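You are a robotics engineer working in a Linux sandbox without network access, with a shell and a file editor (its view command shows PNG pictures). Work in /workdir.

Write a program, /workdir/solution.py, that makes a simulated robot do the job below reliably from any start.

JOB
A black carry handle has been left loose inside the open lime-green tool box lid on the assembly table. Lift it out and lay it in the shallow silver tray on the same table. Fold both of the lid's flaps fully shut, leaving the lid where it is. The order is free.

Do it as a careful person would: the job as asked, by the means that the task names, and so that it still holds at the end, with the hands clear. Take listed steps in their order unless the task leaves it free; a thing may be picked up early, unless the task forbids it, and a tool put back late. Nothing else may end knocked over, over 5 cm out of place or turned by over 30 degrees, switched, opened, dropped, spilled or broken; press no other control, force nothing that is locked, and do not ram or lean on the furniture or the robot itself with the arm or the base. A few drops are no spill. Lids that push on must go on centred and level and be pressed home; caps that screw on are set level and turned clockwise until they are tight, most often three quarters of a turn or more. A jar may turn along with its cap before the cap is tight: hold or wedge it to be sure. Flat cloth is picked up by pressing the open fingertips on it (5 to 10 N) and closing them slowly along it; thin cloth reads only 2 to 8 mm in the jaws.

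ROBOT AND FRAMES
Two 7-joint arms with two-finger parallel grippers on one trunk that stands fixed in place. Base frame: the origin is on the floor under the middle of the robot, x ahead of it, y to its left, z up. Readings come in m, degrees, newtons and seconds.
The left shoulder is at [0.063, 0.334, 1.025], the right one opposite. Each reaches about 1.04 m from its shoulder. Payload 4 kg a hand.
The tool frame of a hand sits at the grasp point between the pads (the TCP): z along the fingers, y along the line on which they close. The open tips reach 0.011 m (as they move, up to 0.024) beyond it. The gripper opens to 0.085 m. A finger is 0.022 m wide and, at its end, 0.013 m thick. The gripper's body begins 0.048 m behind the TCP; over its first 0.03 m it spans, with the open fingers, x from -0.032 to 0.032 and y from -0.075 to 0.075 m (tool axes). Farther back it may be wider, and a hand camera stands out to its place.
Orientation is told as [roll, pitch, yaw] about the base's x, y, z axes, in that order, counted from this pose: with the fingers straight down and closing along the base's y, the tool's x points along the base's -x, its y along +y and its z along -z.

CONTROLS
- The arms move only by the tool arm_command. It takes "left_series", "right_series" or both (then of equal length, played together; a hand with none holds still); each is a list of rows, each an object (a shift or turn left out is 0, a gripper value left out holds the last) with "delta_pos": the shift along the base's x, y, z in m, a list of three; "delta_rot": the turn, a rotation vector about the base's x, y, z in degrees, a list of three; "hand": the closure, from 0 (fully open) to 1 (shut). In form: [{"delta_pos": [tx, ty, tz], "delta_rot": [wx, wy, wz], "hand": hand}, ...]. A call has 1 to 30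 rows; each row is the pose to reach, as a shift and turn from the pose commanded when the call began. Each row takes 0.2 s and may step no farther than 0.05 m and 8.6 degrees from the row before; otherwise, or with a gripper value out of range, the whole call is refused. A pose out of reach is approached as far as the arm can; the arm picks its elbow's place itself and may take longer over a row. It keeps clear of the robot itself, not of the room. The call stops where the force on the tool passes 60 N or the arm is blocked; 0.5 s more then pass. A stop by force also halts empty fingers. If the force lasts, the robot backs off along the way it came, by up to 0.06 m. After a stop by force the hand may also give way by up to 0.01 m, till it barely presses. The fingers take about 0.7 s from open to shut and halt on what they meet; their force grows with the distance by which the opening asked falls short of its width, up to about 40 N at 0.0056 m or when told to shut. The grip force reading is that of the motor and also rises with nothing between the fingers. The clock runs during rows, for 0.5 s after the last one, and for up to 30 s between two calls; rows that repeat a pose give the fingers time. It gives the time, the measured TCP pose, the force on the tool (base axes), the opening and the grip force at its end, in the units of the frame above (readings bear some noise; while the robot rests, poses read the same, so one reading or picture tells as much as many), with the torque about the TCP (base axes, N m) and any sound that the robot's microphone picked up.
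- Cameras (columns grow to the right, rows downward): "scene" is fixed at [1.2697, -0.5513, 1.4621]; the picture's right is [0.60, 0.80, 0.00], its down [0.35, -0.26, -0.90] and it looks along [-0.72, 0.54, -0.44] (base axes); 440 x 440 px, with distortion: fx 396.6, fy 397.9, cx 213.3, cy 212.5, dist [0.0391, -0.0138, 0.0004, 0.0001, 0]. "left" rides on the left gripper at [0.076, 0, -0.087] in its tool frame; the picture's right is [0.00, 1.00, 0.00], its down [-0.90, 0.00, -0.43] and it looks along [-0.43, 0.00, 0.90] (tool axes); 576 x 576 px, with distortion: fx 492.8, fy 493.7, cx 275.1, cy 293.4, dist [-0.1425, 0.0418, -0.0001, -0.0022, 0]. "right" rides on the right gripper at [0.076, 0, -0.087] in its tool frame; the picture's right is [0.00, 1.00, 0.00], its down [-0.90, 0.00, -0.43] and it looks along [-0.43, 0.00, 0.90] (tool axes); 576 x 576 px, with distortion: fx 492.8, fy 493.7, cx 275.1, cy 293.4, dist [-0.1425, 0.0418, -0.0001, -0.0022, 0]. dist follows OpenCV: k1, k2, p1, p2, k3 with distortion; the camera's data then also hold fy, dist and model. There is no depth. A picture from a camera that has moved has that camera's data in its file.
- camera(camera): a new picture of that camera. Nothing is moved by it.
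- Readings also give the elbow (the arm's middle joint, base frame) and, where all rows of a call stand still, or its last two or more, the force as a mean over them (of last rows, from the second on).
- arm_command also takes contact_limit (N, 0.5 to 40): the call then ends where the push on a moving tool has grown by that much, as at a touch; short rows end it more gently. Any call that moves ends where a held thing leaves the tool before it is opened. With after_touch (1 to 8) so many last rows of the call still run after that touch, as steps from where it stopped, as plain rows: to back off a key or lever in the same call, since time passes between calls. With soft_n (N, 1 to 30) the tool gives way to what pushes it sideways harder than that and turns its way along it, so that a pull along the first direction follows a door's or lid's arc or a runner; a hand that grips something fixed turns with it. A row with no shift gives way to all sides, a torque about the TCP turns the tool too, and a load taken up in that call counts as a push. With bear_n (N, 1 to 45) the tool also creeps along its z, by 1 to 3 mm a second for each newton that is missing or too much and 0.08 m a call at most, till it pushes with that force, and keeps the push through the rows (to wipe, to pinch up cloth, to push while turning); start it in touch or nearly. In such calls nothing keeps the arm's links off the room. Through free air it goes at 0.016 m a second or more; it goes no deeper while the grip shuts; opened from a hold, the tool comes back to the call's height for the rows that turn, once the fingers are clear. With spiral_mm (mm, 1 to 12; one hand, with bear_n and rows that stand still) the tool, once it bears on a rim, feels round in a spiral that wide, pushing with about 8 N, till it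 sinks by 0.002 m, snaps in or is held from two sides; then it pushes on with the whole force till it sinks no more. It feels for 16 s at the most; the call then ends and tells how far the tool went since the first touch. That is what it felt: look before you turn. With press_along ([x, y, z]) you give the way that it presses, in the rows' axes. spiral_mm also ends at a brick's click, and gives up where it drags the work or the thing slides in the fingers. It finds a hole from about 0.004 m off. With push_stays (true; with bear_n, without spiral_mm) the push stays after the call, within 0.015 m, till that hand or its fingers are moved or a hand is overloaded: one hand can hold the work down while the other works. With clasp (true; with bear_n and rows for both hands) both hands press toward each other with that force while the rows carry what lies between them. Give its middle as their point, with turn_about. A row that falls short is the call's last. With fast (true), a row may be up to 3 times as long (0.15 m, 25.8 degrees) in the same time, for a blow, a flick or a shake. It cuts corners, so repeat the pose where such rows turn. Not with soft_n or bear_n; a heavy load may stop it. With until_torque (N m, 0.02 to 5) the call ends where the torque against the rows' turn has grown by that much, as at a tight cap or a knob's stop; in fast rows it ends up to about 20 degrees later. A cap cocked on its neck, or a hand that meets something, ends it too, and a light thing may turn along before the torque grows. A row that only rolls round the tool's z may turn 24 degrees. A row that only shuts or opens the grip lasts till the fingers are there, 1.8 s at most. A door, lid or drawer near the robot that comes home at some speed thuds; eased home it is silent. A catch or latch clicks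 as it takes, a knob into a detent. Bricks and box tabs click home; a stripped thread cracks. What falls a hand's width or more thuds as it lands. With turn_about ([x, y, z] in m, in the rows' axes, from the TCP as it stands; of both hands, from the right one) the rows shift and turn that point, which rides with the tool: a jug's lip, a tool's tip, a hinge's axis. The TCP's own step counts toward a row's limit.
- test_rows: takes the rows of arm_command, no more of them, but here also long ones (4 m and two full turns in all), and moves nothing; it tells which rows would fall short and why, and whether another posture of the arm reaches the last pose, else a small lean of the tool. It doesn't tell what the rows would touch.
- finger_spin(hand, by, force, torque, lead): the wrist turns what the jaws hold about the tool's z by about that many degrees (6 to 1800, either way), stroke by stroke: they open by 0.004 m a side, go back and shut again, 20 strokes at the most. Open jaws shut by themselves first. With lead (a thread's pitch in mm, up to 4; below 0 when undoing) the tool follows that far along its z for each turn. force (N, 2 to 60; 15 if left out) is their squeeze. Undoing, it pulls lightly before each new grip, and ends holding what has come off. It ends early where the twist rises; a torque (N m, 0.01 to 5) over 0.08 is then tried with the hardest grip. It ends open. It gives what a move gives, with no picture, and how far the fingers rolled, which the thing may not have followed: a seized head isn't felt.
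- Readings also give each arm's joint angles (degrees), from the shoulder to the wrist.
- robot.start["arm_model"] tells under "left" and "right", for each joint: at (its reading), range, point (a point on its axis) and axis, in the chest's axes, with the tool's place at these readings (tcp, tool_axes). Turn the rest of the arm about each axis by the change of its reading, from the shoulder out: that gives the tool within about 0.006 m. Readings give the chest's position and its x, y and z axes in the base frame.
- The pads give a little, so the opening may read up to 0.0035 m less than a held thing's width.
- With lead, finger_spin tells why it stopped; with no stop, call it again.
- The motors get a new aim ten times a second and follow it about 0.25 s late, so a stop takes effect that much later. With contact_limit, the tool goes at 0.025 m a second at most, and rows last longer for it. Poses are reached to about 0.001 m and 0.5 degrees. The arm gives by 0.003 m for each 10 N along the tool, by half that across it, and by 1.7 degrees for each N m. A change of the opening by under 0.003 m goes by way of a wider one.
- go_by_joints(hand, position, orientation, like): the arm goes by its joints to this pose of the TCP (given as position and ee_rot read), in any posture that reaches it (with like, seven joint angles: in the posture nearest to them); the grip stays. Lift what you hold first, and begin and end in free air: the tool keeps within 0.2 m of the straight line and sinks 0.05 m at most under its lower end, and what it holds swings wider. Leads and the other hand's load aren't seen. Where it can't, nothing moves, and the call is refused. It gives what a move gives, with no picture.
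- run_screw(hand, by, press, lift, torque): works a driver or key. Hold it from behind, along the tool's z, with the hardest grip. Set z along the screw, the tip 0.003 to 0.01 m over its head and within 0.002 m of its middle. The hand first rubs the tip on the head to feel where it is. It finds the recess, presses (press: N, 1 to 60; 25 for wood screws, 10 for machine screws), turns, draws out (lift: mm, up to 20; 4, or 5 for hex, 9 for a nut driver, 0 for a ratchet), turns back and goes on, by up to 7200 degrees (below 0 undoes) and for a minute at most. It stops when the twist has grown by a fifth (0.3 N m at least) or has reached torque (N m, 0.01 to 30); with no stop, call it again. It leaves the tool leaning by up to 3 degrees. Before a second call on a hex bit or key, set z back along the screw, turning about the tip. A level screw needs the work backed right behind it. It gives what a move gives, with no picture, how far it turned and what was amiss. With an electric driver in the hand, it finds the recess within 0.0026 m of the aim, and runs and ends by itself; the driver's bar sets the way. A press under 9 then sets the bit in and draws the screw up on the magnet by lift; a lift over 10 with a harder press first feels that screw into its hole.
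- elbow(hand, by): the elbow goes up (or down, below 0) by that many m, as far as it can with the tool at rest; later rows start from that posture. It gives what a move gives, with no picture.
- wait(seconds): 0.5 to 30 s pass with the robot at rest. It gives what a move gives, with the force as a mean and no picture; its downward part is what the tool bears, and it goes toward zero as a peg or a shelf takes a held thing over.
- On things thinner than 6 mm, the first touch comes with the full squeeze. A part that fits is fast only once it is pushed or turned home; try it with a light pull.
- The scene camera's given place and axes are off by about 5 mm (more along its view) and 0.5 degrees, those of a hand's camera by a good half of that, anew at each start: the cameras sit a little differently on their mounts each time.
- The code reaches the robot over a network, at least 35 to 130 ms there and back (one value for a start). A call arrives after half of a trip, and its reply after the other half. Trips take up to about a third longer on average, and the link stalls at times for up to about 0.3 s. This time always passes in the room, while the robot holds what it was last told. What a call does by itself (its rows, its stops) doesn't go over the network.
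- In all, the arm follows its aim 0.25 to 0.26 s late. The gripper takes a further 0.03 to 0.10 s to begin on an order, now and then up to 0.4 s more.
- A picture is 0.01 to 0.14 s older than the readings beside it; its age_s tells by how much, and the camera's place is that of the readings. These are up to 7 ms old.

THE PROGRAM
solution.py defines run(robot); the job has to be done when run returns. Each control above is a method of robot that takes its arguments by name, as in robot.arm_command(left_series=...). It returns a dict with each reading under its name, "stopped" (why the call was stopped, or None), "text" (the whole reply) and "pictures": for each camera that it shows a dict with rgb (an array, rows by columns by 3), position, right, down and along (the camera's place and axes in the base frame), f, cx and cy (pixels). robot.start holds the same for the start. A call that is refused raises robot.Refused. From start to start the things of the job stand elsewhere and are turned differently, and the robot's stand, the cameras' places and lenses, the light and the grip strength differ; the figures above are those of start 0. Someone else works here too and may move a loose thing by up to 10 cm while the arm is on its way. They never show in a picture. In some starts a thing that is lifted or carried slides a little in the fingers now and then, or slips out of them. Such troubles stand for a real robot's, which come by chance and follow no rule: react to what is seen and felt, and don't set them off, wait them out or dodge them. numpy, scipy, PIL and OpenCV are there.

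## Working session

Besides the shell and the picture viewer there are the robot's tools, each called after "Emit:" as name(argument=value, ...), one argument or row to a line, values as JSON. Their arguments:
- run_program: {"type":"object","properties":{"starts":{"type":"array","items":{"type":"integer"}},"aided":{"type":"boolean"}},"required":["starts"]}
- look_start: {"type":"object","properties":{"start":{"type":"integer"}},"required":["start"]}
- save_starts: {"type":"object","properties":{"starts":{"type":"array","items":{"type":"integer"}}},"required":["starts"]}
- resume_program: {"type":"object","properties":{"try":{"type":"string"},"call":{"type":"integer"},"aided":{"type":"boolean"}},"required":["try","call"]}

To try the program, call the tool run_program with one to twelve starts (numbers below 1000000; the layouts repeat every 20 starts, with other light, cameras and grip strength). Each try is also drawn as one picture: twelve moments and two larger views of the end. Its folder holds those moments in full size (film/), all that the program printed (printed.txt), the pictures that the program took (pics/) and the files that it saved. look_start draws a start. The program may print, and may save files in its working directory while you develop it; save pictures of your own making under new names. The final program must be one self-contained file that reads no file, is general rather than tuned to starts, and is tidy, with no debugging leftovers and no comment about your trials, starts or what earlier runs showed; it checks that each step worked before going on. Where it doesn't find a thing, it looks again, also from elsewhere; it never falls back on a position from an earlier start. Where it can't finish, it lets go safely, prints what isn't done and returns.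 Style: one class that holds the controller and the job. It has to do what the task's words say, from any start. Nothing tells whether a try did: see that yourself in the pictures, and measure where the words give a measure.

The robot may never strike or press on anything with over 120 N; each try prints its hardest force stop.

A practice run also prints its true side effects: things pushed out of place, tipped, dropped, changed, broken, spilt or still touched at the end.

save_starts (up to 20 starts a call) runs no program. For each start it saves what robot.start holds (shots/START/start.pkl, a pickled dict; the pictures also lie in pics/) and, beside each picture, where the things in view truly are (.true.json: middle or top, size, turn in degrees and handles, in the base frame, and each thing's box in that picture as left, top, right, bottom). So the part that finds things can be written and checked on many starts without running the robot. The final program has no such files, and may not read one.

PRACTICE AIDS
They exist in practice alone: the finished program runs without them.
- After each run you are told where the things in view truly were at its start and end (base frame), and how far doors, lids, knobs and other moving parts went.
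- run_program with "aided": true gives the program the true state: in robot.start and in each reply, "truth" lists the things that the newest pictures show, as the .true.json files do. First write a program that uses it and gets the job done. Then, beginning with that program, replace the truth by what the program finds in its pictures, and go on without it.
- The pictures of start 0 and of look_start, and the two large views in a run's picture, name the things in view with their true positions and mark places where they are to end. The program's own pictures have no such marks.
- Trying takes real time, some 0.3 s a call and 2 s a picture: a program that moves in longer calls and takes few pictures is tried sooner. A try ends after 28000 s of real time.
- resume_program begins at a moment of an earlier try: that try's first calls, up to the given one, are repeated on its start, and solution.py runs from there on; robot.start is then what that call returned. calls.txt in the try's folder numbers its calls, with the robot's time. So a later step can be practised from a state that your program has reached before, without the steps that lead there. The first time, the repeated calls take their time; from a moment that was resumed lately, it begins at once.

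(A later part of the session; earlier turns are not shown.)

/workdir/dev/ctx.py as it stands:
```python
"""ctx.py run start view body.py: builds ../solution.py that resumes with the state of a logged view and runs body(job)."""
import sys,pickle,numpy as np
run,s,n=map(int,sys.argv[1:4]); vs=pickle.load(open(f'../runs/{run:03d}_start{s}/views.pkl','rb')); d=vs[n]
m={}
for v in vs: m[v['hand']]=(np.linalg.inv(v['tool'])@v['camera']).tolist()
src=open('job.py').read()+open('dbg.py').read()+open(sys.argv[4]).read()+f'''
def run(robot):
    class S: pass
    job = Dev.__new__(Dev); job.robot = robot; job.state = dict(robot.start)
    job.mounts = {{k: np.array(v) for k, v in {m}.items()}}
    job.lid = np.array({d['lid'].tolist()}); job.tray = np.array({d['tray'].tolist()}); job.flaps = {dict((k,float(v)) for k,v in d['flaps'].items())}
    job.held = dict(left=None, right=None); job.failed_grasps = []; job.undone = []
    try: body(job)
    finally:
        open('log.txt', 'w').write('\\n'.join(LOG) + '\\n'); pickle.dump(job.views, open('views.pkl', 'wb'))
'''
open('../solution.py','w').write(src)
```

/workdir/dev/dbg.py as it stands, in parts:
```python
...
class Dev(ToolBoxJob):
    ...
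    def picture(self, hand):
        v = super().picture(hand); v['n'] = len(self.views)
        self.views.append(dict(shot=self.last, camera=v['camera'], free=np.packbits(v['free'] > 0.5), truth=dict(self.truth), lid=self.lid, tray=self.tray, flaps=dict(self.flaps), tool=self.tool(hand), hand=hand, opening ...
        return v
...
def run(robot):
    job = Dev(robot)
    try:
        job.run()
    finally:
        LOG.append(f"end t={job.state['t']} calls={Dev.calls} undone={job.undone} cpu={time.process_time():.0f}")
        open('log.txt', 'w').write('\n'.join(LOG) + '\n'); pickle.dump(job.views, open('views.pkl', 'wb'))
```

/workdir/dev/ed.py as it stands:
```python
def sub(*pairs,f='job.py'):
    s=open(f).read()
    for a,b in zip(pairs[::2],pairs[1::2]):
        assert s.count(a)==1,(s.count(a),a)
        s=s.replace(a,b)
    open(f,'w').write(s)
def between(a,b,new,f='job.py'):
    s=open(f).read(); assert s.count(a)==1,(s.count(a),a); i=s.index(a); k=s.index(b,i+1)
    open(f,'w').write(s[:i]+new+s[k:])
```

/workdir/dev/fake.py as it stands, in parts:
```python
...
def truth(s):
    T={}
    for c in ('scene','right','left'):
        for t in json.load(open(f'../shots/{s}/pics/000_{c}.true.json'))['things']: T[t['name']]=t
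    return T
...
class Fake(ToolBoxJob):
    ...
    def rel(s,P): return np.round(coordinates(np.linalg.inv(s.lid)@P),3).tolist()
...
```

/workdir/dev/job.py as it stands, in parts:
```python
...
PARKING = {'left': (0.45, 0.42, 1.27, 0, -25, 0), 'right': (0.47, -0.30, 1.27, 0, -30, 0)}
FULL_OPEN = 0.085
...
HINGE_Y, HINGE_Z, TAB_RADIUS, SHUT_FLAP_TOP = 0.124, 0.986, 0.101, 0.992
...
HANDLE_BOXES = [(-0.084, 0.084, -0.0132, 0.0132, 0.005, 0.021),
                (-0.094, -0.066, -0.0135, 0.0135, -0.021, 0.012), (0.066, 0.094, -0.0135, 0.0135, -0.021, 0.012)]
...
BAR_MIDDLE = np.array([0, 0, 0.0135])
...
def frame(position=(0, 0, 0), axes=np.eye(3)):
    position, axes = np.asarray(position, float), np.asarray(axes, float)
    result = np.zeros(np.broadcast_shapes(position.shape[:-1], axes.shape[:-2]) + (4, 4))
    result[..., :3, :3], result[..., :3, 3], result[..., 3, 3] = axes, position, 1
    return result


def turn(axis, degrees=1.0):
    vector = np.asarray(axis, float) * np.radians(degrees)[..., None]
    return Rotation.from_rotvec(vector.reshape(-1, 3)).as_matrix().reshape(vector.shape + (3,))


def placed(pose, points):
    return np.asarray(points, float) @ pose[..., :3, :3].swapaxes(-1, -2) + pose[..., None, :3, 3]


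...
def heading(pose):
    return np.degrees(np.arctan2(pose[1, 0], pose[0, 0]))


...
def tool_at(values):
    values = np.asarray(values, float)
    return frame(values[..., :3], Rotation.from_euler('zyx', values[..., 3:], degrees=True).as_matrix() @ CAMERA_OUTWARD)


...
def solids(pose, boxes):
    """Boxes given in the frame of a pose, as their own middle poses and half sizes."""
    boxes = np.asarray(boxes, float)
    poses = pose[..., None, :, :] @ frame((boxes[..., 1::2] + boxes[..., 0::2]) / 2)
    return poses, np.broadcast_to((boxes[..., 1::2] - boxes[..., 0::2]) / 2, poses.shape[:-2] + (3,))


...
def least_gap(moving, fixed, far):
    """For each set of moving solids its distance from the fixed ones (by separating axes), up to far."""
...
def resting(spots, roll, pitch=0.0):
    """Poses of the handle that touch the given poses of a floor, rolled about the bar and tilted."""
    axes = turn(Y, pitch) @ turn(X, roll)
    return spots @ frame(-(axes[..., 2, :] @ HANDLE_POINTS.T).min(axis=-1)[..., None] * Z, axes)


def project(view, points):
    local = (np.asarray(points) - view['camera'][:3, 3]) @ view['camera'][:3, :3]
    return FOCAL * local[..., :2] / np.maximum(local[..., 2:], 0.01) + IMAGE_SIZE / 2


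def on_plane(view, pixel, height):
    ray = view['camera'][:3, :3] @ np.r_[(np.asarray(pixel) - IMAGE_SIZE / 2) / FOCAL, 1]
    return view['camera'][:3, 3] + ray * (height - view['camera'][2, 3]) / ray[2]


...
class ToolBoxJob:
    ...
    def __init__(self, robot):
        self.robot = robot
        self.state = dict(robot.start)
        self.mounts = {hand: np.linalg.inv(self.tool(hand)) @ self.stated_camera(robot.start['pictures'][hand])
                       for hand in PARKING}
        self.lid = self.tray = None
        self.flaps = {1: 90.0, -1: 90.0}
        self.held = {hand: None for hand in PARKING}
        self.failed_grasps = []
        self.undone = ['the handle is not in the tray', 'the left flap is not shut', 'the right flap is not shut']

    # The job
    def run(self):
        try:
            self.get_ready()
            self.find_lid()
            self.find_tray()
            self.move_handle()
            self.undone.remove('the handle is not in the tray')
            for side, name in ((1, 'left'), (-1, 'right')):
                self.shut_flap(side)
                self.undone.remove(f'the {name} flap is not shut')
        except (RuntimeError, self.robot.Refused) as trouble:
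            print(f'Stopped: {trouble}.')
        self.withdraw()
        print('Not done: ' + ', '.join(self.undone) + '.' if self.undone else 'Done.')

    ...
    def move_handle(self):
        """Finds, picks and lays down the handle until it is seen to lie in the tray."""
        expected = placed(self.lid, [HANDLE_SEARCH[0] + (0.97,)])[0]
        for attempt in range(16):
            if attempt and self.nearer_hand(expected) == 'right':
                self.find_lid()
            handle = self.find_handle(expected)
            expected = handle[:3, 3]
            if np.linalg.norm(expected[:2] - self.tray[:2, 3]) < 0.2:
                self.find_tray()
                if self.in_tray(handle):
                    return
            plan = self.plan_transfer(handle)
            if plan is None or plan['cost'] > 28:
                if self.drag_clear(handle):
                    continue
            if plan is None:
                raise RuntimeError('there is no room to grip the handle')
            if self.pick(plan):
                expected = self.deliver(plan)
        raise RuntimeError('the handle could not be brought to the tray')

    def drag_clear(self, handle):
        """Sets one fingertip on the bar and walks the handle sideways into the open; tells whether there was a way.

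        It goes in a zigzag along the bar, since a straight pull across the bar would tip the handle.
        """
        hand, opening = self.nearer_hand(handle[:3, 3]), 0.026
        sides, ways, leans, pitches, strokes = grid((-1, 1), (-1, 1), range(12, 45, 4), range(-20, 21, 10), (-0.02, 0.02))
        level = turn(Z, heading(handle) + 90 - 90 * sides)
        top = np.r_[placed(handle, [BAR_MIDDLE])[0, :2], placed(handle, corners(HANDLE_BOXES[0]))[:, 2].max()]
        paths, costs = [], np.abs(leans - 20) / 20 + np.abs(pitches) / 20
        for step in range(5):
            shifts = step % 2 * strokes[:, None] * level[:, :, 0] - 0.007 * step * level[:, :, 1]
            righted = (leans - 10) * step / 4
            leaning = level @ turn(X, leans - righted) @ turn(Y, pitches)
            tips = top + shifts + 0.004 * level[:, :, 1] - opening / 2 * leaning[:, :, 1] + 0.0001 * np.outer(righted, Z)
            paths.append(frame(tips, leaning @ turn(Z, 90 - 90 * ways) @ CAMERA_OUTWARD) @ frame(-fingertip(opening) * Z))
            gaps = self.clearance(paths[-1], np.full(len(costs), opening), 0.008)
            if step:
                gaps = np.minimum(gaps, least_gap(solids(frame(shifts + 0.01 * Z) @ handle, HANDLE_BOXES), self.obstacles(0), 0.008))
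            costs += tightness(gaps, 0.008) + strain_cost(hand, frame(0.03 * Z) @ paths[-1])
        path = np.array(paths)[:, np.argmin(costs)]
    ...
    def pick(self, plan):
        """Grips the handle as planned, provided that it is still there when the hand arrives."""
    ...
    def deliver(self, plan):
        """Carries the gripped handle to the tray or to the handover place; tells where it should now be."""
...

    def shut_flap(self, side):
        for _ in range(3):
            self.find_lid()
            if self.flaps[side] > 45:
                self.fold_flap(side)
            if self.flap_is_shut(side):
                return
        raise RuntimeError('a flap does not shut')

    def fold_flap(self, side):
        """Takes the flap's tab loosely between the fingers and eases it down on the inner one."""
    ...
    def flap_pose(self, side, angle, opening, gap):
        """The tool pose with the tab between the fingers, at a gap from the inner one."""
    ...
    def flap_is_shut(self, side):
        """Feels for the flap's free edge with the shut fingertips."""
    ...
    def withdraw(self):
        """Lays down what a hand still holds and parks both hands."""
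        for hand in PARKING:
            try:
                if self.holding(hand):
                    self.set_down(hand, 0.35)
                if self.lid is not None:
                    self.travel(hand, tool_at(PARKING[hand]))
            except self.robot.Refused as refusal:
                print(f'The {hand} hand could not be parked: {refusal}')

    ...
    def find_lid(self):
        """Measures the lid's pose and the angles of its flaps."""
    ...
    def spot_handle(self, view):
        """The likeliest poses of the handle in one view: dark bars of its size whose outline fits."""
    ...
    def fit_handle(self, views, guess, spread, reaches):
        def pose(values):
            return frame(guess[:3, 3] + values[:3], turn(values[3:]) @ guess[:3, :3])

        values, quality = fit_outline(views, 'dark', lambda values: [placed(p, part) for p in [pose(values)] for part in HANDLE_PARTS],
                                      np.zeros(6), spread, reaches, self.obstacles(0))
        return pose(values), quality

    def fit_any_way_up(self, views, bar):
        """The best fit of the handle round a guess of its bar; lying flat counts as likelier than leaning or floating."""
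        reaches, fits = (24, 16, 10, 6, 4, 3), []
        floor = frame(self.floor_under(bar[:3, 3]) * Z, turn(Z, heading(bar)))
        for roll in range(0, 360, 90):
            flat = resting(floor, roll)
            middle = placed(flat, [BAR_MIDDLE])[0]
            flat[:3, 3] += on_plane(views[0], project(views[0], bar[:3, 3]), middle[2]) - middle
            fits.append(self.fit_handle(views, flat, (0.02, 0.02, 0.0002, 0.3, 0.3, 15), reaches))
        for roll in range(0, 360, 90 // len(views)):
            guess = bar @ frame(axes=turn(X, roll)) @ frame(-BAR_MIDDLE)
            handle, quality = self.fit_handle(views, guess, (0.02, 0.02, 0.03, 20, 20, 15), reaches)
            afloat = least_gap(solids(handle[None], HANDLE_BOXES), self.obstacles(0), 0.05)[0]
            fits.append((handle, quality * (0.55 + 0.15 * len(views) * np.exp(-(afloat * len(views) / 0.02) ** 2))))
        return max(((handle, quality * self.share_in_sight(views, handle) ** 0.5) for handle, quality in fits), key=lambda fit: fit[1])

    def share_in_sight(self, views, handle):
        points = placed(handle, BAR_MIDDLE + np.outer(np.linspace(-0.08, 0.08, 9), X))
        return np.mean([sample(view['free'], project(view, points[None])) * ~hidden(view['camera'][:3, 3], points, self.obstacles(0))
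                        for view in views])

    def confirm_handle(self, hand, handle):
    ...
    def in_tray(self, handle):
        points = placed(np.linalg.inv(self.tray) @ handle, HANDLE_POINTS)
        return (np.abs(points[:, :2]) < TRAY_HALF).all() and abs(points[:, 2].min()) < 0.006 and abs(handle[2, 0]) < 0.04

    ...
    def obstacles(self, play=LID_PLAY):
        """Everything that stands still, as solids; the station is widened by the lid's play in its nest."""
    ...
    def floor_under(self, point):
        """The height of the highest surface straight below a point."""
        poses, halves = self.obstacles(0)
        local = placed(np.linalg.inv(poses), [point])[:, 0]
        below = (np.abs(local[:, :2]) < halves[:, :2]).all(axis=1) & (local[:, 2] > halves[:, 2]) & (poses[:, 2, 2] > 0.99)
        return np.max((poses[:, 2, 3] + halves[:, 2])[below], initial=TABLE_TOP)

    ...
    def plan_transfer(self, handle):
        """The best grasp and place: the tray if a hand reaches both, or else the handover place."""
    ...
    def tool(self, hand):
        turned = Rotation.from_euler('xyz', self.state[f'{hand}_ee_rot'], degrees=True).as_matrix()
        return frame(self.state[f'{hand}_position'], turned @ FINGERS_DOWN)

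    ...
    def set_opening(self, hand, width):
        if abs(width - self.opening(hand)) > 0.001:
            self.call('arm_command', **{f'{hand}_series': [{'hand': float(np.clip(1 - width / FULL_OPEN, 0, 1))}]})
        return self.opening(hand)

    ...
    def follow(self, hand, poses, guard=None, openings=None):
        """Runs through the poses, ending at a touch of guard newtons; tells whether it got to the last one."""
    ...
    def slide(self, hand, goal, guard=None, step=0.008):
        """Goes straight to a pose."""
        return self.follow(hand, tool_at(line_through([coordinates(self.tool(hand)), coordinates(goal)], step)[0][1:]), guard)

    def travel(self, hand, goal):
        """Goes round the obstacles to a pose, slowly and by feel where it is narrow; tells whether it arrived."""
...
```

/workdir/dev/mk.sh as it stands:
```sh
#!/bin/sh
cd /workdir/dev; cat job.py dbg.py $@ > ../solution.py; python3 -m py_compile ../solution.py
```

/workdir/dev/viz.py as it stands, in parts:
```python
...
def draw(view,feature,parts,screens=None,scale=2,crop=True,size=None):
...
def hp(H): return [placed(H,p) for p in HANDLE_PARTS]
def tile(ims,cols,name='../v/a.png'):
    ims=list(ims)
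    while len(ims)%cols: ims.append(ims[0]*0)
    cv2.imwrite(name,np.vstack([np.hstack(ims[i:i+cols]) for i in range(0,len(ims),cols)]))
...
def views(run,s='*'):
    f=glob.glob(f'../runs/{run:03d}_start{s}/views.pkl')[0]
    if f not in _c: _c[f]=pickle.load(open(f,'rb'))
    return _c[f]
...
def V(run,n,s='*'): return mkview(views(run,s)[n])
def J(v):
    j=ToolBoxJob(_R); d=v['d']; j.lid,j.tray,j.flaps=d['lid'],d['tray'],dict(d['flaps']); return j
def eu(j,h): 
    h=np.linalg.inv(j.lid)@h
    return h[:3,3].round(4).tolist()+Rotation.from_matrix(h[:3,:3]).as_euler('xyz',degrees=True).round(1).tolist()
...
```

```bash
cd /workdir/dev && cat > b3.py <<'E'
def body(j):
    j.find_lid(); j.move_handle()
E
python3 ctx.py 22 13 12 b3.py; sed -n 28,36p ../runs/022_start13/calls.txt | cut -c1-120
```

```text
28 58.0 s arm_command
29 63.8 s arm_command
30 66.0 s arm_command
31 68.2 s arm_command
32 70.5 s arm_command
33 70.6 s camera
34 73.1 s arm_command
35 73.2 s camera
36 75.8 s arm_command
```

Emit:
resume_program(
  try="022_start13",
  call=34,
  aided=true,
)

```text
start 13: the program ran to its end; ended at 188 s after 47 calls; force stops 0; side effects: none; picture: runs/023_start13/film.png
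truly, at the start (base frame, m): carry handle middle [0.69, -0.255, 0.97], turned -90.0 degrees; left flap of lid number one middle [0.753, -0.205, 1.03], turned to 91.0 degrees (shut 0.0, open 98.0); right flap of lid number one middle [0.753, -0.453, 1.03], turned to 88.0 degrees (shut 0.0, open 98.0); left closing rod middle [0.598, -0.168, 0.981], turned to -0.0 degrees (shut 0.0, open 80.0); right closing rod middle [0.598, -0.493, 0.981], turned to -0.0 degrees (shut 0.0, open 80.0); right press ram middle [0.728, 0.164, 0.948], slid to 0.0 (shut 0.0, open 0.05)
truly, at the end (base frame, m): carry handle middle [0.559, 0.512, 0.875], turned -129.0 degrees; weighing tray top [0.559, 0.51, 0.854], turned 141.0 degrees; left flap of lid number one middle [0.753, -0.203, 1.03], turned to 93.5 degrees (shut 0.0, open 98.0); right flap of lid number one middle [0.753, -0.453, 1.03], turned to 88.0 degrees (shut 0.0, open 98.0); weighing tray middle [0.559, 0.51, 0.858], turned 141.0 degrees; left press ram middle [0.745, 0.63, 0.95], slid to 0.0 (shut 0.0, open 0.05); left closing rod middle [0.598, -0.168, 0.981], turned to -0.0 degrees (shut 0.0, open 80.0); right closing rod middle [0.598, -0.493, 0.981], turned to -0.0 degrees (shut 0.0, open 80.0); tool box lid number one middle [0.752, -0.329, 0.967], turned -90.0 degrees; right press ram middle [0.728, 0.164, 0.948], slid to 0.0 (shut 0.0, open 0.05)
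truly, parts that move: left flap of lid number one turns from 0 (shut) to 98 (open) degrees: 91 at the start, 91 to 93.5 on the way, 93.5 at the end; right flap of lid number one turns from 0 (shut) to 98 (open) degrees: 88 at the start, 88 to 88 on the way, 88 at the end; left closing rod turns from 0 (shut) to 80 (open) degrees: -0 at the start, -0 to -0 on the way, -0 at the end; right closing rod turns from 0 (shut) to 80 (open) degrees: -0 at the start, -0 to -0 on the way, -0 at the end; right press ram slides from 0 (shut) to 50 (open) mm: 0 at the start, 0 to 0 on the way, 0 at the end; left press ram slides from 0 (shut) to 50 (open) mm: 0 at the start, 0 to 0 on the way, 0 at the end
```

```bash
cd /workdir && ./lg 023 13; grep -c . runs/023_start13/log.txt; grep "set_opening\|confirm" runs/023_start13/log.txt
```

```text
#4 v2 find_lid [ 0.7531 -0.3301] 0.05 (90.683,88.113) TRUE [ 0.752 -0.33 ] 91.0 88.0
#8 v4 find_handle -> P[-0.0459,0.0485,0.9772,4.2,3.4,141.8] q=0.71 TRUE [-0.047,0.0481,0.977] yaw -128.0 tilt 6
#8 v4 plan_transfer -> {hand=right grasp=T[-0.025,0.031,1.004,-39,-14,-1] o=0.052 w=0.028 place=T[-0.132,0.307,0.896,0,-8,12] to_tray=False cost=18.229} 
   #18 t=113.4 right stop=F T[-0.132,0.309,0.901,0,-8,12] F=[-0.7,-0.5,0.4]
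#20 v6 deliver -> [0.59,-0.028,0.87] 
#25 v8 find_handle -> P[-0.1607,0.3198,0.871,-0.1,0,-0.0] q=0.82 TRUE [-0.1608,0.3192,0.871] yaw -90.0 tilt 0
#25 v8 plan_transfer -> {hand=left grasp=T[-0.161,0.319,0.898,0,0,4] o=0.051 w=0.027 place=T[-0.194,0.839,0.902,-39,-6,7] to_tray=True cost=0.576} 
   #38 t=167.8 left stop=F T[-0.195,0.839,0.905,-39,-3,3] F=[-0.2,0.0,0.0]
#40 v11 deliver -> [0.558,0.508,0.874] 
#45 v13 find_handle -> P[-0.193,0.8425,0.875,0,0.0,141.1] q=0.80 TRUE [-0.1934,0.8422,0.875] yaw -129.0 tilt 0
#47 v14 find_tray P[-0.1915,0.8414,0.854,0.0,0.0,142.0] TRUE [-0.1934,0.8402,0.858] yaw 141.0 tilt 0
24
#11 v5 confirm_handle -> P[-0.046, 0.0483, 0.977, 4.2, 3.4, 141.5] q=0.81 TRUE [-0.047, 0.0481, 0.977] yaw -128.0 tilt 6 [0s]
#14 v6 confirm_handle -> P[-0.046, 0.0481, 0.9769, 4.2, 3.4, 141.6] q=0.73 TRUE [-0.047, 0.0481, 0.977] yaw -128.0 tilt 6 [0s]
#15 v6 set_opening(right,0) -> 0.025  [0s]
#28 v9 confirm_handle -> P[-0.1616, 0.3192, 0.8714, -0.1, -0.0, -0.1] q=0.87 TRUE [-0.1608, 0.3192, 0.871] yaw -90.0 tilt 0 [0s]
#31 v10 confirm_handle -> P[-0.1621, 0.319, 0.8722, -0.0, -0.1, 0.0] q=0.74 TRUE [-0.1608, 0.3192, 0.871] yaw -90.0 tilt 0 [0s]
#32 v10 set_opening(left,0) -> 0.025  [0s]
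```

View /workdir/runs/023_start13/film.png

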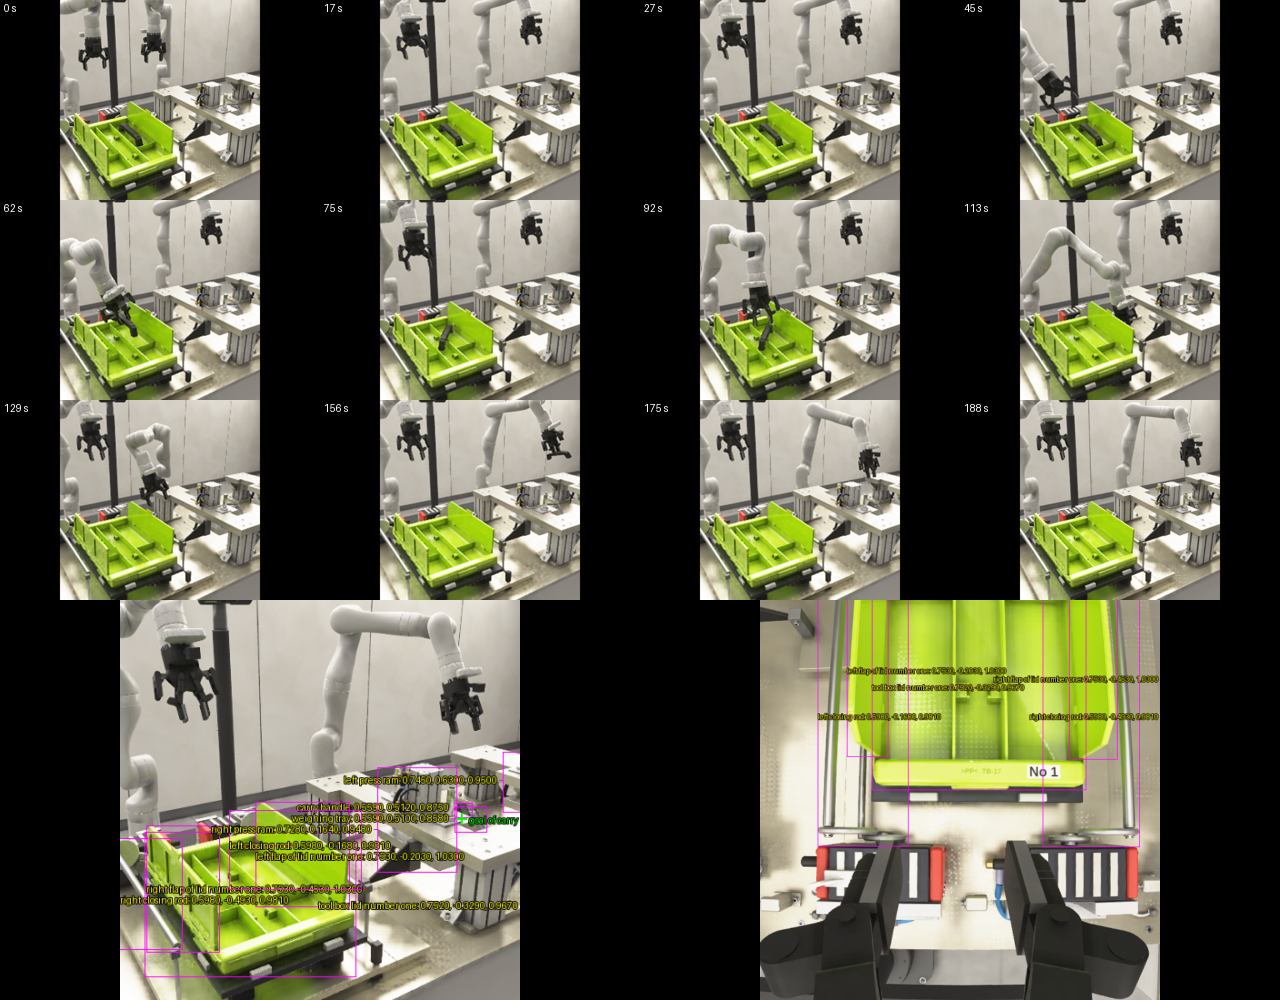

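```bash
cd /workdir/dev && time python3 t23.py 90 "(-0.25,0.05,0.15,0.40)" 60 | awk '{ if ($0 ~ /NOPLAN|drag/ || $2<0.25) print }'; ../lg 022 10 | head -0; cd ..; for s in 10 11 14; do ./lg 022 $s | grep -c "left th\|confirm_handle q"; done
```

```text
-0.142 0.173 0.998 roll 0 yaw -1: left c=5 [-1, 1, -28] 5s
-0.152 0.241 0.850 roll 0 yaw 10: left c=1 [11, -11, -14] 3s
-0.112 0.180 0.998 roll 90 yaw 2: left c=10 [-64, 4, -11] 5s
-0.121 0.240 0.850 roll 180 yaw 14: left c=11 [111, 14, -23] 7s
-0.147 0.242 0.850 roll 180 yaw -15: left c=7 [-15, 1, -4] 7s
0.029 0.347 0.850 roll 180 yaw -36: drag=False left c=35 [-28, -33, 38] 7s
-0.146 0.189 0.878 roll 270 yaw 3: left c=10 [3, -2, -32] 7s
0
0
1
real	4m22.508s
user	6m34.619s
sys	0m16.767s
grep: runs/022_start10/log.txt: No such file or directory
```

```bash
cd /workdir/dev && cat > t24.py <<'E'
from fake import *
from multiprocessing import Pool
def settle(j,rng,x,y,yawr):
    ob=j.obstacles(0); gap=lambda H: least_gap(solids(H,HANDLE_BOXES),ob,0.005)
    H=j.lid@frame((x,y,1.2),turn(Z,rng.uniform(-yawr,yawr))@turn(Y,rng.normal()*10)@turn(X,rng.uniform(0,360)))
    Hs=frame(np.outer(np.arange(0,0.4,0.002),-Z))@H; H=Hs[np.argmax(gap(Hs)<0)-1]; com=np.array([0,0,0.006,1])
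    for it in range(int(rng.uniform(120,300))):
        k=rng.choice([1,0.3]); d=rng.normal(size=(60,3))*0.002*k; w=rng.normal(size=(60,3))*(5,1.5,1.0)*k
        C=frame(d)@H@frame(axes=turn(w)); drop=(H@com)[2]-(C@com)[:,2]
        sc=np.where(gap(C)>0,drop-0.2*np.linalg.norm(((C-H)@com)[:,:2],axis=1),-1)
        if sc.max()>0: H=C[sc.argmax()]
    return H
def one(a):
    k,box,yawr=a; rng=np.random.default_rng(k); j=Fake(int(rng.integers(20))); H=settle(j,rng,rng.uniform(*box[:2]),rng.uniform(*box[2:]),yawr); j.confirm_handle=lambda h,H:H
    t=time.time(); p=j.plan_transfer(H); t=time.time()-t; w=np.linalg.inv(j.lid)@H
    r='%.3f %.3f %.3f '%tuple(w[:3,3])+str(Rotation.from_matrix(w[:3,:3]).as_euler('xyz',degrees=True).round().astype(int).tolist())+' k%d: '%k
    if p is None or p['cost']>28: r+='drag=%s '%j.drag_clear(H)
    return r+('NOPLAN' if p is None else f"{p['hand']} c={p['cost']:.0f} {np.round(j.rel(p['grasp'])[3:]).astype(int).tolist()}")+' %.0fs'%t
if __name__=='__main__':
    box=eval(sys.argv[2])
    with Pool() as p: R=p.map(one,[(k,box,float(sys.argv[3])) for k in range(int(sys.argv[1]))])
    print('\n'.join(sorted(R,key=lambda r:float(r.split()[1]))))
E
time python3 t24.py 70 "(-0.18,-0.05,0.0,0.25)" 20
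```

```text
-0.085 -0.004 0.974 [-73, 0, 2] k66: right c=18 [1, 1, 20] 2s
-0.180 0.001 1.000 [76, 1, 14] k43: left c=11 [-52, 1, -39] 5s
-0.087 0.005 0.980 [150, 0, 6] k37: right c=27 [-83, -14, -20] 4s
-0.074 0.006 0.980 [149, 0, 4] k41: drag=False right c=28 [-84, -17, -22] 4s
-0.156 0.011 0.985 [0, -1, -15] k0: left c=3 [-17, -28, -17] 3s
-0.174 0.011 1.009 [-179, 5, 17] k60: right c=20 [17, 4, -1] 8s
-0.104 0.014 0.987 [90, 11, -12] k64: right c=16 [-12, 3, 1] 3s
-0.145 0.015 1.008 [-179, 4, 7] k26: left c=10 [-84, -3, -29] 8s
-0.068 0.016 0.984 [91, 9, -16] k12: right c=17 [-16, 1, 0] 3s
-0.115 0.016 0.996 [180, 12, -2] k54: left c=13 [4, -18, -26] 6s
-0.124 0.017 0.996 [0, 12, -7] k16: right c=16 [-8, 4, 4] 2s
-0.146 0.023 0.991 [-50, 7, -13] k27: right c=17 [-15, -2, 37] 6s
-0.121 0.023 0.999 [-90, 3, 4] k30: left c=11 [5, -16, -15] 6s
-0.118 0.024 0.996 [0, 12, -8] k20: left c=9 [-3, -16, -24] 3s
-0.106 0.027 0.999 [-90, 3, 2] k39: left c=10 [3, -28, -11] 4s
-0.166 0.040 0.982 [1, 7, 10] k22: left c=15 [13, -25, -11] 2s
-0.081 0.041 0.975 [-5, -2, -22] k23: right c=17 [-21, -3, 3] 2s
-0.069 0.041 0.988 [38, -8, -20] k59: right c=17 [-11, -10, 34] 2s
-0.177 0.053 0.984 [0, 2, 0] k25: right c=17 [0, 10, 0] 3s
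-0.057 0.058 0.974 [30, 0, 3] k63: drag=False NOPLAN 1s
-0.067 0.064 0.970 [-180, 0, 2] k55: right c=22 [-88, 0, 8] 5s
-0.062 0.066 0.963 [-90, 0, 5] k34: right c=22 [5, 1, 12] 3s
-0.182 0.069 0.984 [0, 3, 6] k46: right c=19 [6, -5, 1] 2s
-0.066 0.070 0.963 [90, 0, -8] k58: right c=26 [-119, -9, 16] 3s
-0.050 0.072 0.970 [180, 0, -11] k19: left c=19 [-98, -29, 3] 5s
-0.134 0.074 0.988 [90, 16, 2] k51: right c=17 [1, 8, 4] 3s
-0.084 0.077 0.970 [-180, 0, -15] k18: right c=24 [-104, -6, 7] 4s
-0.051 0.079 0.970 [-180, 0, 14] k1: right c=25 [-77, 6, 7] 4s
-0.071 0.080 0.970 [-180, 0, -11] k15: right c=25 [-97, -15, 16] 4s
-0.042 0.082 0.970 [-180, 0, 6] k8: right c=26 [-84, 1, 8] 4s
-0.073 0.083 0.970 [180, 0, 10] k53: right c=27 [103, -2, 31] 5s
-0.106 0.085 0.991 [178, 14, -8] k65: right c=25 [81, 11, 8] 5s
-0.075 0.086 0.970 [180, 0, -2] k47: right c=24 [-90, -4, 18] 4s
-0.120 0.088 0.986 [-90, 15, 0] k6: right c=24 [66, 14, 9] 3s
-0.060 0.092 0.970 [180, 0, -4] k5: right c=26 [-94, -1, 8] 4s
-0.140 0.093 0.990 [-90, 17, 0] k44: right c=26 [66, 14, 8] 3s
-0.098 0.097 0.991 [1, 13, 2] k49: drag=True right c=30 [-9, 10, 49] 1s
-0.102 0.098 0.991 [0, 13, -3] k32: drag=True right c=32 [-12, 6, 49] 2s
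-0.157 0.104 1.001 [180, 23, -1] k67: left c=12 [10, 13, -28] 8s
-0.104 0.125 1.071 [5, 2, -19] k52: left c=7 [-17, -8, -28] 2s
-0.122 0.144 1.059 [-46, -24, -26] k29: left c=3 [-35, -2, -57] 4s
-0.144 0.146 0.966 [180, 0, 2] k24: drag=False NOPLAN 5s
-0.159 0.147 0.966 [-180, 0, -1] k17: drag=False NOPLAN 5s
-0.111 0.147 0.966 [179, 0, -1] k48: left c=16 [-91, 0, -9] 7s
-0.147 0.152 1.009 [-75, -1, 5] k9: left c=15 [5, -31, 3] 5s
-0.162 0.166 1.019 [0, 0, -7] k31: left c=13 [-6, 3, -28] 3s
-0.065 0.168 1.019 [180, 0, 10] k50: left c=8 [-84, -14, -16] 4s
-0.078 0.169 1.019 [0, 0, 10] k61: left c=7 [7, -7, -48] 4s
-0.135 0.179 1.019 [180, 0, 16] k14: left c=10 [-72, -1, -31] 10s
-0.062 0.191 1.011 [89, 0, -14] k28: left c=11 [-16, -29, -8] 4s
-0.152 0.198 0.899 [174, 0, -1] k3: left c=11 [89, 0, -24] 8s
-0.082 0.213 0.901 [179, -2, 6] k68: left c=10 [-85, -3, -30] 5s
-0.129 0.214 0.871 [0, 0, -1] k42: left c=5 [-1, -8, -28] 3s
-0.077 0.216 0.882 [-89, -12, -9] k13: left c=4 [-12, -17, -16] 5s
-0.118 0.217 0.871 [-180, 0, 0] k45: left c=9 [92, 8, -18] 7s
-0.144 0.222 0.871 [180, 0, -4] k2: left c=10 [-4, 9, -19] 9s
-0.117 0.223 0.912 [-163, -28, 2] k11: left c=10 [-96, -30, -13] 14s
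-0.129 0.223 0.871 [-180, 0, -2] k36: left c=10 [-1, 1, -20] 7s
-0.100 0.224 0.882 [180, -8, 1] k69: left c=8 [91, 0, -18] 6s
-0.107 0.227 0.864 [-91, 0, -3] k21: left c=5 [-3, -18, -9] 5s
-0.120 0.227 0.864 [90, 0, -2] k57: right c=26 [112, 8, -12] 4s
-0.081 0.229 0.891 [-135, -12, 4] k62: left c=6 [-2, -13, -28] 6s
-0.073 0.231 0.889 [-178, -13, -15] k7: left c=8 [75, 0, -16] 6s
-0.137 0.231 0.864 [91, 0, -4] k38: left c=22 [-4, -6, -21] 4s
-0.109 0.233 0.864 [91, 0, -9] k33: left c=10 [-9, -5, -17] 5s
-0.111 0.239 0.864 [-90, 0, -7] k40: left c=4 [-7, -7, -5] 4s
-0.116 0.241 0.871 [0, 0, 17] k35: left c=1 [16, 4, -14] 3s
-0.142 0.244 0.864 [90, 0, -13] k10: left c=5 [-14, -16, -12] 6s
-0.180 0.244 0.864 [91, 0, 6] k56: left c=5 [6, 7, -13] 7s
-0.117 0.254 0.864 [90, 0, -20] k4: left c=4 [-20, -14, -14] 4s
real	4m13.411s
user	7m2.241s
sys	0m11.647s
```

```bash
cd /workdir/dev && cat > t25.py <<'E'
from viz import *
vs=[V(22,n,8) for n in (15,16)]; j=J(vs[0]); ims=[]
g=j.spot_handle(vs[0]); print([eu(j,h) for h in g])
h,q=j.fit_any_way_up(vs,g[0]@frame(BAR_MIDDLE)); print(eu(j,h),q)
ims=[draw(v,'dark',hp(h),j.obstacles(0),size=560) for v in vs]
for d in (-0.02,0.02):
    h2,q=j.fit_handle(vs,h@frame(d*X),(0.02, 0.02, 0.0002, 0.3, 0.3, 15),(24, 16, 10, 6, 4, 3)); print(eu(j,h2),q)
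ims+=[draw(v,'dark',hp(h2),j.obstacles(0),size=560) for v in vs]
tile(ims,2)
E
python3 t25.py
```

```text
[[-0.0882, 0.0829, 0.97, 0.0, -0.0, 1.0]]
[-0.088, 0.0831, 0.9702, 0.0, -0.0, 0.9] 0.5363422766637629
[-0.0969, 0.083, 0.9703, 0.1, -0.0, 0.9] 0.48341715353990433
[-0.0683, 0.0834, 0.9703, 0.0, 0.0, 0.8] 0.8109342375994844
```

View /workdir/v/a.png

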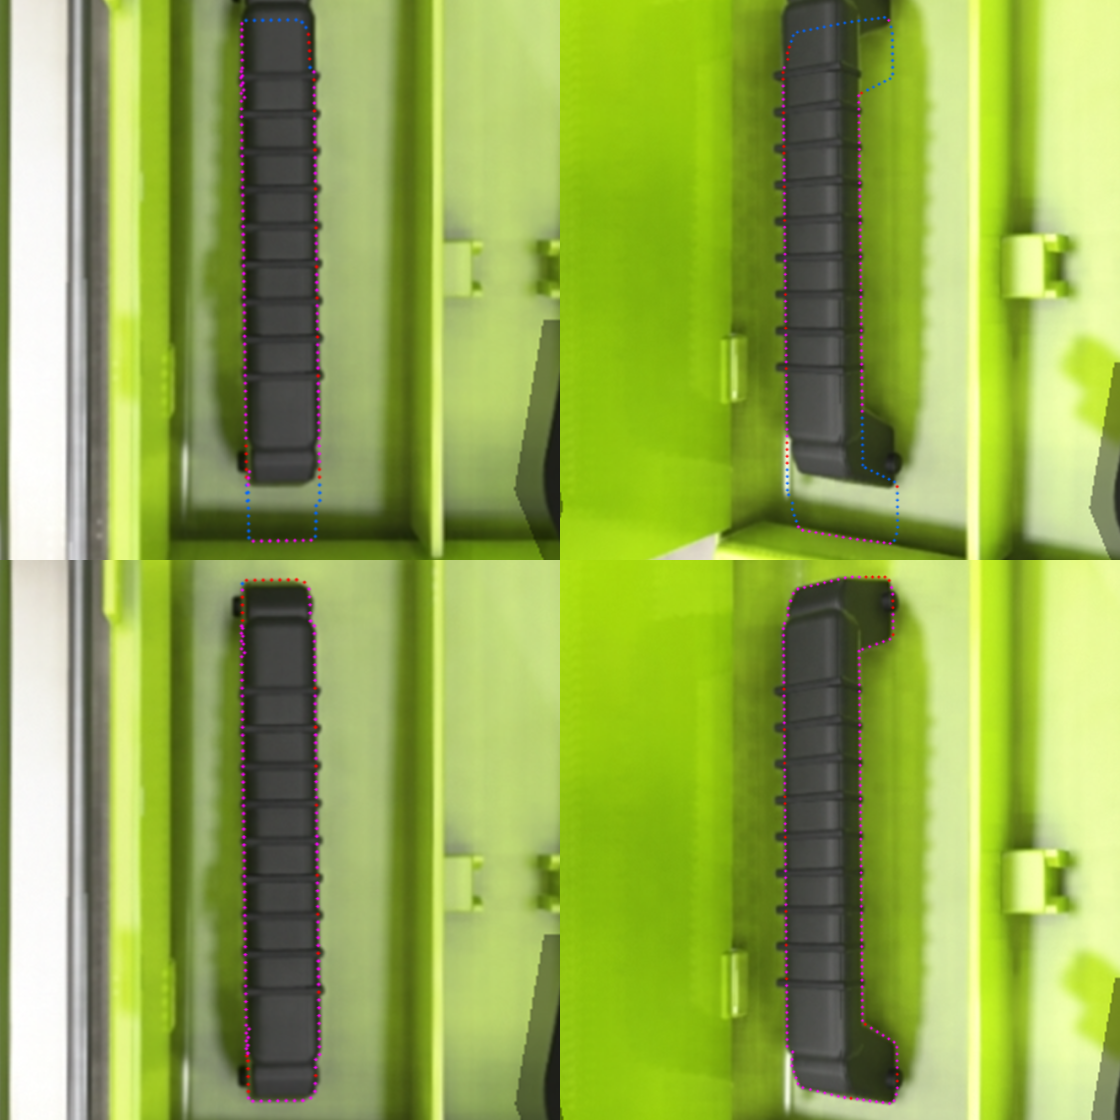

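```bash
cd /workdir/dev && python3 - <<'E'
from ed import *
between("    def fit_any_way_up","    def share_in_sight","""    def fit_any_way_up(self, views, bar):
        \"\"\"The best fit of the handle round a guess of its bar; lying flat counts as likelier than leaning or floating.\"\"\"
        def rated(guess, flat):
            spread = (0.02, 0.02, 0.0002, 0.3, 0.3, 15) if flat else (0.02, 0.02, 0.03, 20, 20, 15)
            handle, quality = self.fit_handle(views, guess, spread, (24, 16, 10, 6, 4, 3))
            if not flat:
                afloat = least_gap(solids(handle[None], HANDLE_BOXES), self.obstacles(0), 0.05)[0]
                quality *= 0.55 + 0.15 * len(views) * np.exp(-(afloat * len(views) / 0.02) ** 2)
            return handle, quality * self.share_in_sight(views, handle) ** 0.5, flat

        floor = frame(self.floor_under(bar[:3, 3]) * Z, turn(Z, heading(bar)))
        fits = [rated(bar @ frame(axes=turn(X, roll)) @ frame(-BAR_MIDDLE), False) for roll in range(0, 360, 90 // len(views))]
        for roll in range(0, 360, 90):
            lying = resting(floor, roll)
            middle = placed(lying, [BAR_MIDDLE])[0]
            fits.append(rated(frame(on_plane(views[0], project(views[0], bar[:3, 3]), middle[2]) - middle) @ lying, True))
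        best, _, flat = max(fits, key=lambda fit: fit[1])
        fits += [rated(best @ frame(shift * X), flat) for shift in (-0.018, 0.018)]
        return max(fits, key=lambda fit: fit[1])[:2]

""")
sub("""        self.undone = ['the handle is not in the tray', 'the left flap is not shut', 'the right flap is not shut']
""","""        self.undone = {'handle': 'the handle is not in the tray', 1: 'the left flap is not shut', -1: 'the right flap is not shut'}
""",
"""            self.move_handle()
            self.undone.remove('the handle is not in the tray')
            for side, name in ((1, 'left'), (-1, 'right')):
                self.shut_flap(side)
                self.undone.remove(f'the {name} flap is not shut')
""","""            self.move_handle()
            self.shut_flaps()
""",
"', '.join(self.undone) + '.'","', '.join(self.undone.values()) + '.'",
"""                if self.in_tray(handle):
                    return
""","""                if self.in_tray(handle):
                    del self.undone['handle']
                    return
""",
"""            if plan is None or plan['cost'] > 28:
                if self.drag_clear(handle):
                    continue
            if plan is None:
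                raise RuntimeError('there is no room to grip the handle')
            if self.pick(plan):
                expected = self.deliver(plan)
""","""            if (plan is None or plan['cost'] > 28) and self.drag_clear(handle):
                continue
            if plan is not None:
                if self.pick(plan):
                    expected = self.deliver(plan)
            elif max(self.flaps.values()) > 45 and abs(placed(np.linalg.inv(self.lid), [expected])[0, 1]) > HINGE_Y:
                self.shut_flaps()  # That makes room for the hand beside the lid.
            else:
                raise RuntimeError('there is no room to grip the handle')
""",
"""    def shut_flap(self, side):
        for _ in range(3):
            self.find_lid()
            if self.flaps[side] > 45:
                self.fold_flap(side)
            if self.flap_is_shut(side):
                return
        raise RuntimeError('a flap does not shut')
""","""    def shut_flaps(self):
        for side in (1, -1):
            for _ in range(3):
                self.find_lid()
                if self.flaps[side] > 45:
                    self.fold_flap(side)
                if self.flap_is_shut(side):
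                    self.undone.pop(side, None)
                    break
""",
"range(12, 45, 4), range(-20, 21, 10)","range(-20, 45, 4), range(-20, 21, 10)",
"righted = (leans - 10) * step / 4","righted = np.maximum(leans - 10, 0) * step / 4",
"""                if self.lid is not None:
                    self.travel(hand, tool_at(PARKING[hand]))
""","""                if self.lid is not None and self.travel(hand, tool_at(PARKING[hand])):
                    self.set_opening(hand, FULL_OPEN)
""")
sub("job.undone = []","job.undone = dict(handle=1)",f='ctx.py')
sub("undone={job.undone}","undone={list(job.undone)}",f='dbg.py')
E
cat > b1.py <<'E'
def body(j):
    j.find_lid()
    side=-1; hand='right'; start=j.flaps[side]
    def tr(tag):
        j.picture(hand); t=j.truth.get('right flap of lid number one')
        print(tag, t and (t['now'], t['pivot'][1]), end='; ')
    entry = j.flap_pose(side, start, 0.04, 0.018)
    j.set_opening(hand, 0.04); j.travel(hand, frame(0.04 * Z) @ entry); j.slide(hand, entry, guard=5)
    for angles in ([start,85,82,79,76,73,70],np.arange(67,40,-3),np.arange(40,20,-3),[19,16],[15,13.5,12],[11],[10],[9],[8],[7],[6.2],[5.5]):
        openings = np.interp(angles, [35, 55, 90], [0.05, 0.022, 0.02]); gaps = np.interp(angles, [60, 90], [0, 0.008])
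        j.follow(hand, [j.flap_pose(side, *step) for step in zip(angles, openings, gaps)], 8, openings); tr(angles[-1])
    for k in range(3):
        j.slide(hand, frame(-side * 0.001 * j.lid[:3, 1]) @ j.tool(hand), guard=8, step=0.001); tr('r')
E
python3 ctx.py 22 8 42 b1.py; sed -n 134,142p ../runs/022_start8/calls.txt
```

```text
134 320.6 s arm_command
135 322.2 s arm_command
136 324.4 s arm_command
137 326.0 s arm_command
138 326.0 s camera
139 328.3 s arm_command
140 328.4 s camera
141 330.4 s arm_command
142 333.6 s arm_command
```

Emit:
resume_program(
  try="022_start8",
  call=140,
  aided=true,
)

```text
start 8: the program ran to its end; ended at 376 s after 38 calls; force stops 0; side effects: lid right flap is still touched; picture: runs/024_start8/film.png
truly, at the start (base frame, m): carry handle middle [0.69, -0.255, 0.97], turned -90.0 degrees; weighing tray top [0.562, 0.349, 0.854], turned 30.0 degrees; left flap of lid number one middle [0.753, -0.205, 1.03], turned to 91.0 degrees (shut 0.0, open 98.0); right flap of lid number one middle [0.753, -0.453, 1.03], turned to 88.0 degrees (shut 0.0, open 98.0); left closing rod middle [0.598, -0.167, 0.981], turned to -0.0 degrees (shut 0.0, open 80.0); right closing rod middle [0.598, -0.493, 0.981], turned to -0.0 degrees (shut 0.0, open 80.0); right press ram middle [0.728, 0.164, 0.948], slid to 0.0 (shut 0.0, open 0.05)
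truly, at the end (base frame, m): carry handle middle [0.58, 0.02, 0.871], turned 86.0 degrees; weighing tray top [0.562, 0.349, 0.854], turned 30.0 degrees; left flap of lid number one middle [0.753, -0.251, 0.986], turned to -0.0 degrees (shut 0.0, open 98.0); right flap of lid number one middle [0.753, -0.411, 0.987], turned to 1.0 degrees (shut 0.0, open 98.0); tool box lid number one middle [0.752, -0.33, 0.967], turned -90.0 degrees; right closing rod middle [0.598, -0.493, 0.981], turned to -0.0 degrees (shut 0.0, open 80.0); left closing rod middle [0.598, -0.167, 0.981], turned to -0.0 degrees (shut 0.0, open 80.0); weighing tray middle [0.562, 0.349, 0.858], turned 30.0 degrees
truly, parts that move: left flap of lid number one turns from 0 (shut) to 98 (open) degrees: 91 at the start, -0 to 91 on the way, -0 at the end; right flap of lid number one turns from 0 (shut) to 98 (open) degrees: 88 at the start, 1 to 88 on the way, 1 at the end; left closing rod turns from 0 (shut) to 80 (open) degrees: -0 at the start, -0 to -0 on the way, -0 at the end; right closing rod turns from 0 (shut) to 80 (open) degrees: -0 at the start, -0 to -0 on the way, -0 at the end; right press ram slides from 0 (shut) to 50 (open) mm: 0 at the start, 0 to 0 on the way, 0 at the end; left press ram slides from 0 (shut) to 50 (open) mm: 0 at the start, 0 to 0 on the way, 0 at the end
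70 (76.6, -0.454); 43 (41.1, -0.454); 22 (20.7, -0.454); 16 (14.3, -0.454); 12 (10.9, -0.454); 11 (9.7, -0.454); 10 (7.7, -0.454); 9 (7.7, -0.454); 8 (6.1, -0.454); 7 (5.5, -0.454); 6.2 (4.1, -0.454); 5.5 (3.1, -0.455); r (3.2, -0.455); r (2.5, -0.455); r (1.0, -0.455);
```

```bash
cd /workdir && cat runs/024_start8/log.txt; dev/mk.sh
```

```text
#5 v2 find_lid -> None [ 0.7504 -0.3281] 0.02 (0.000,88.496) TRUE [ 0.752 -0.33 ] -0.0 87.9 [2s]
```

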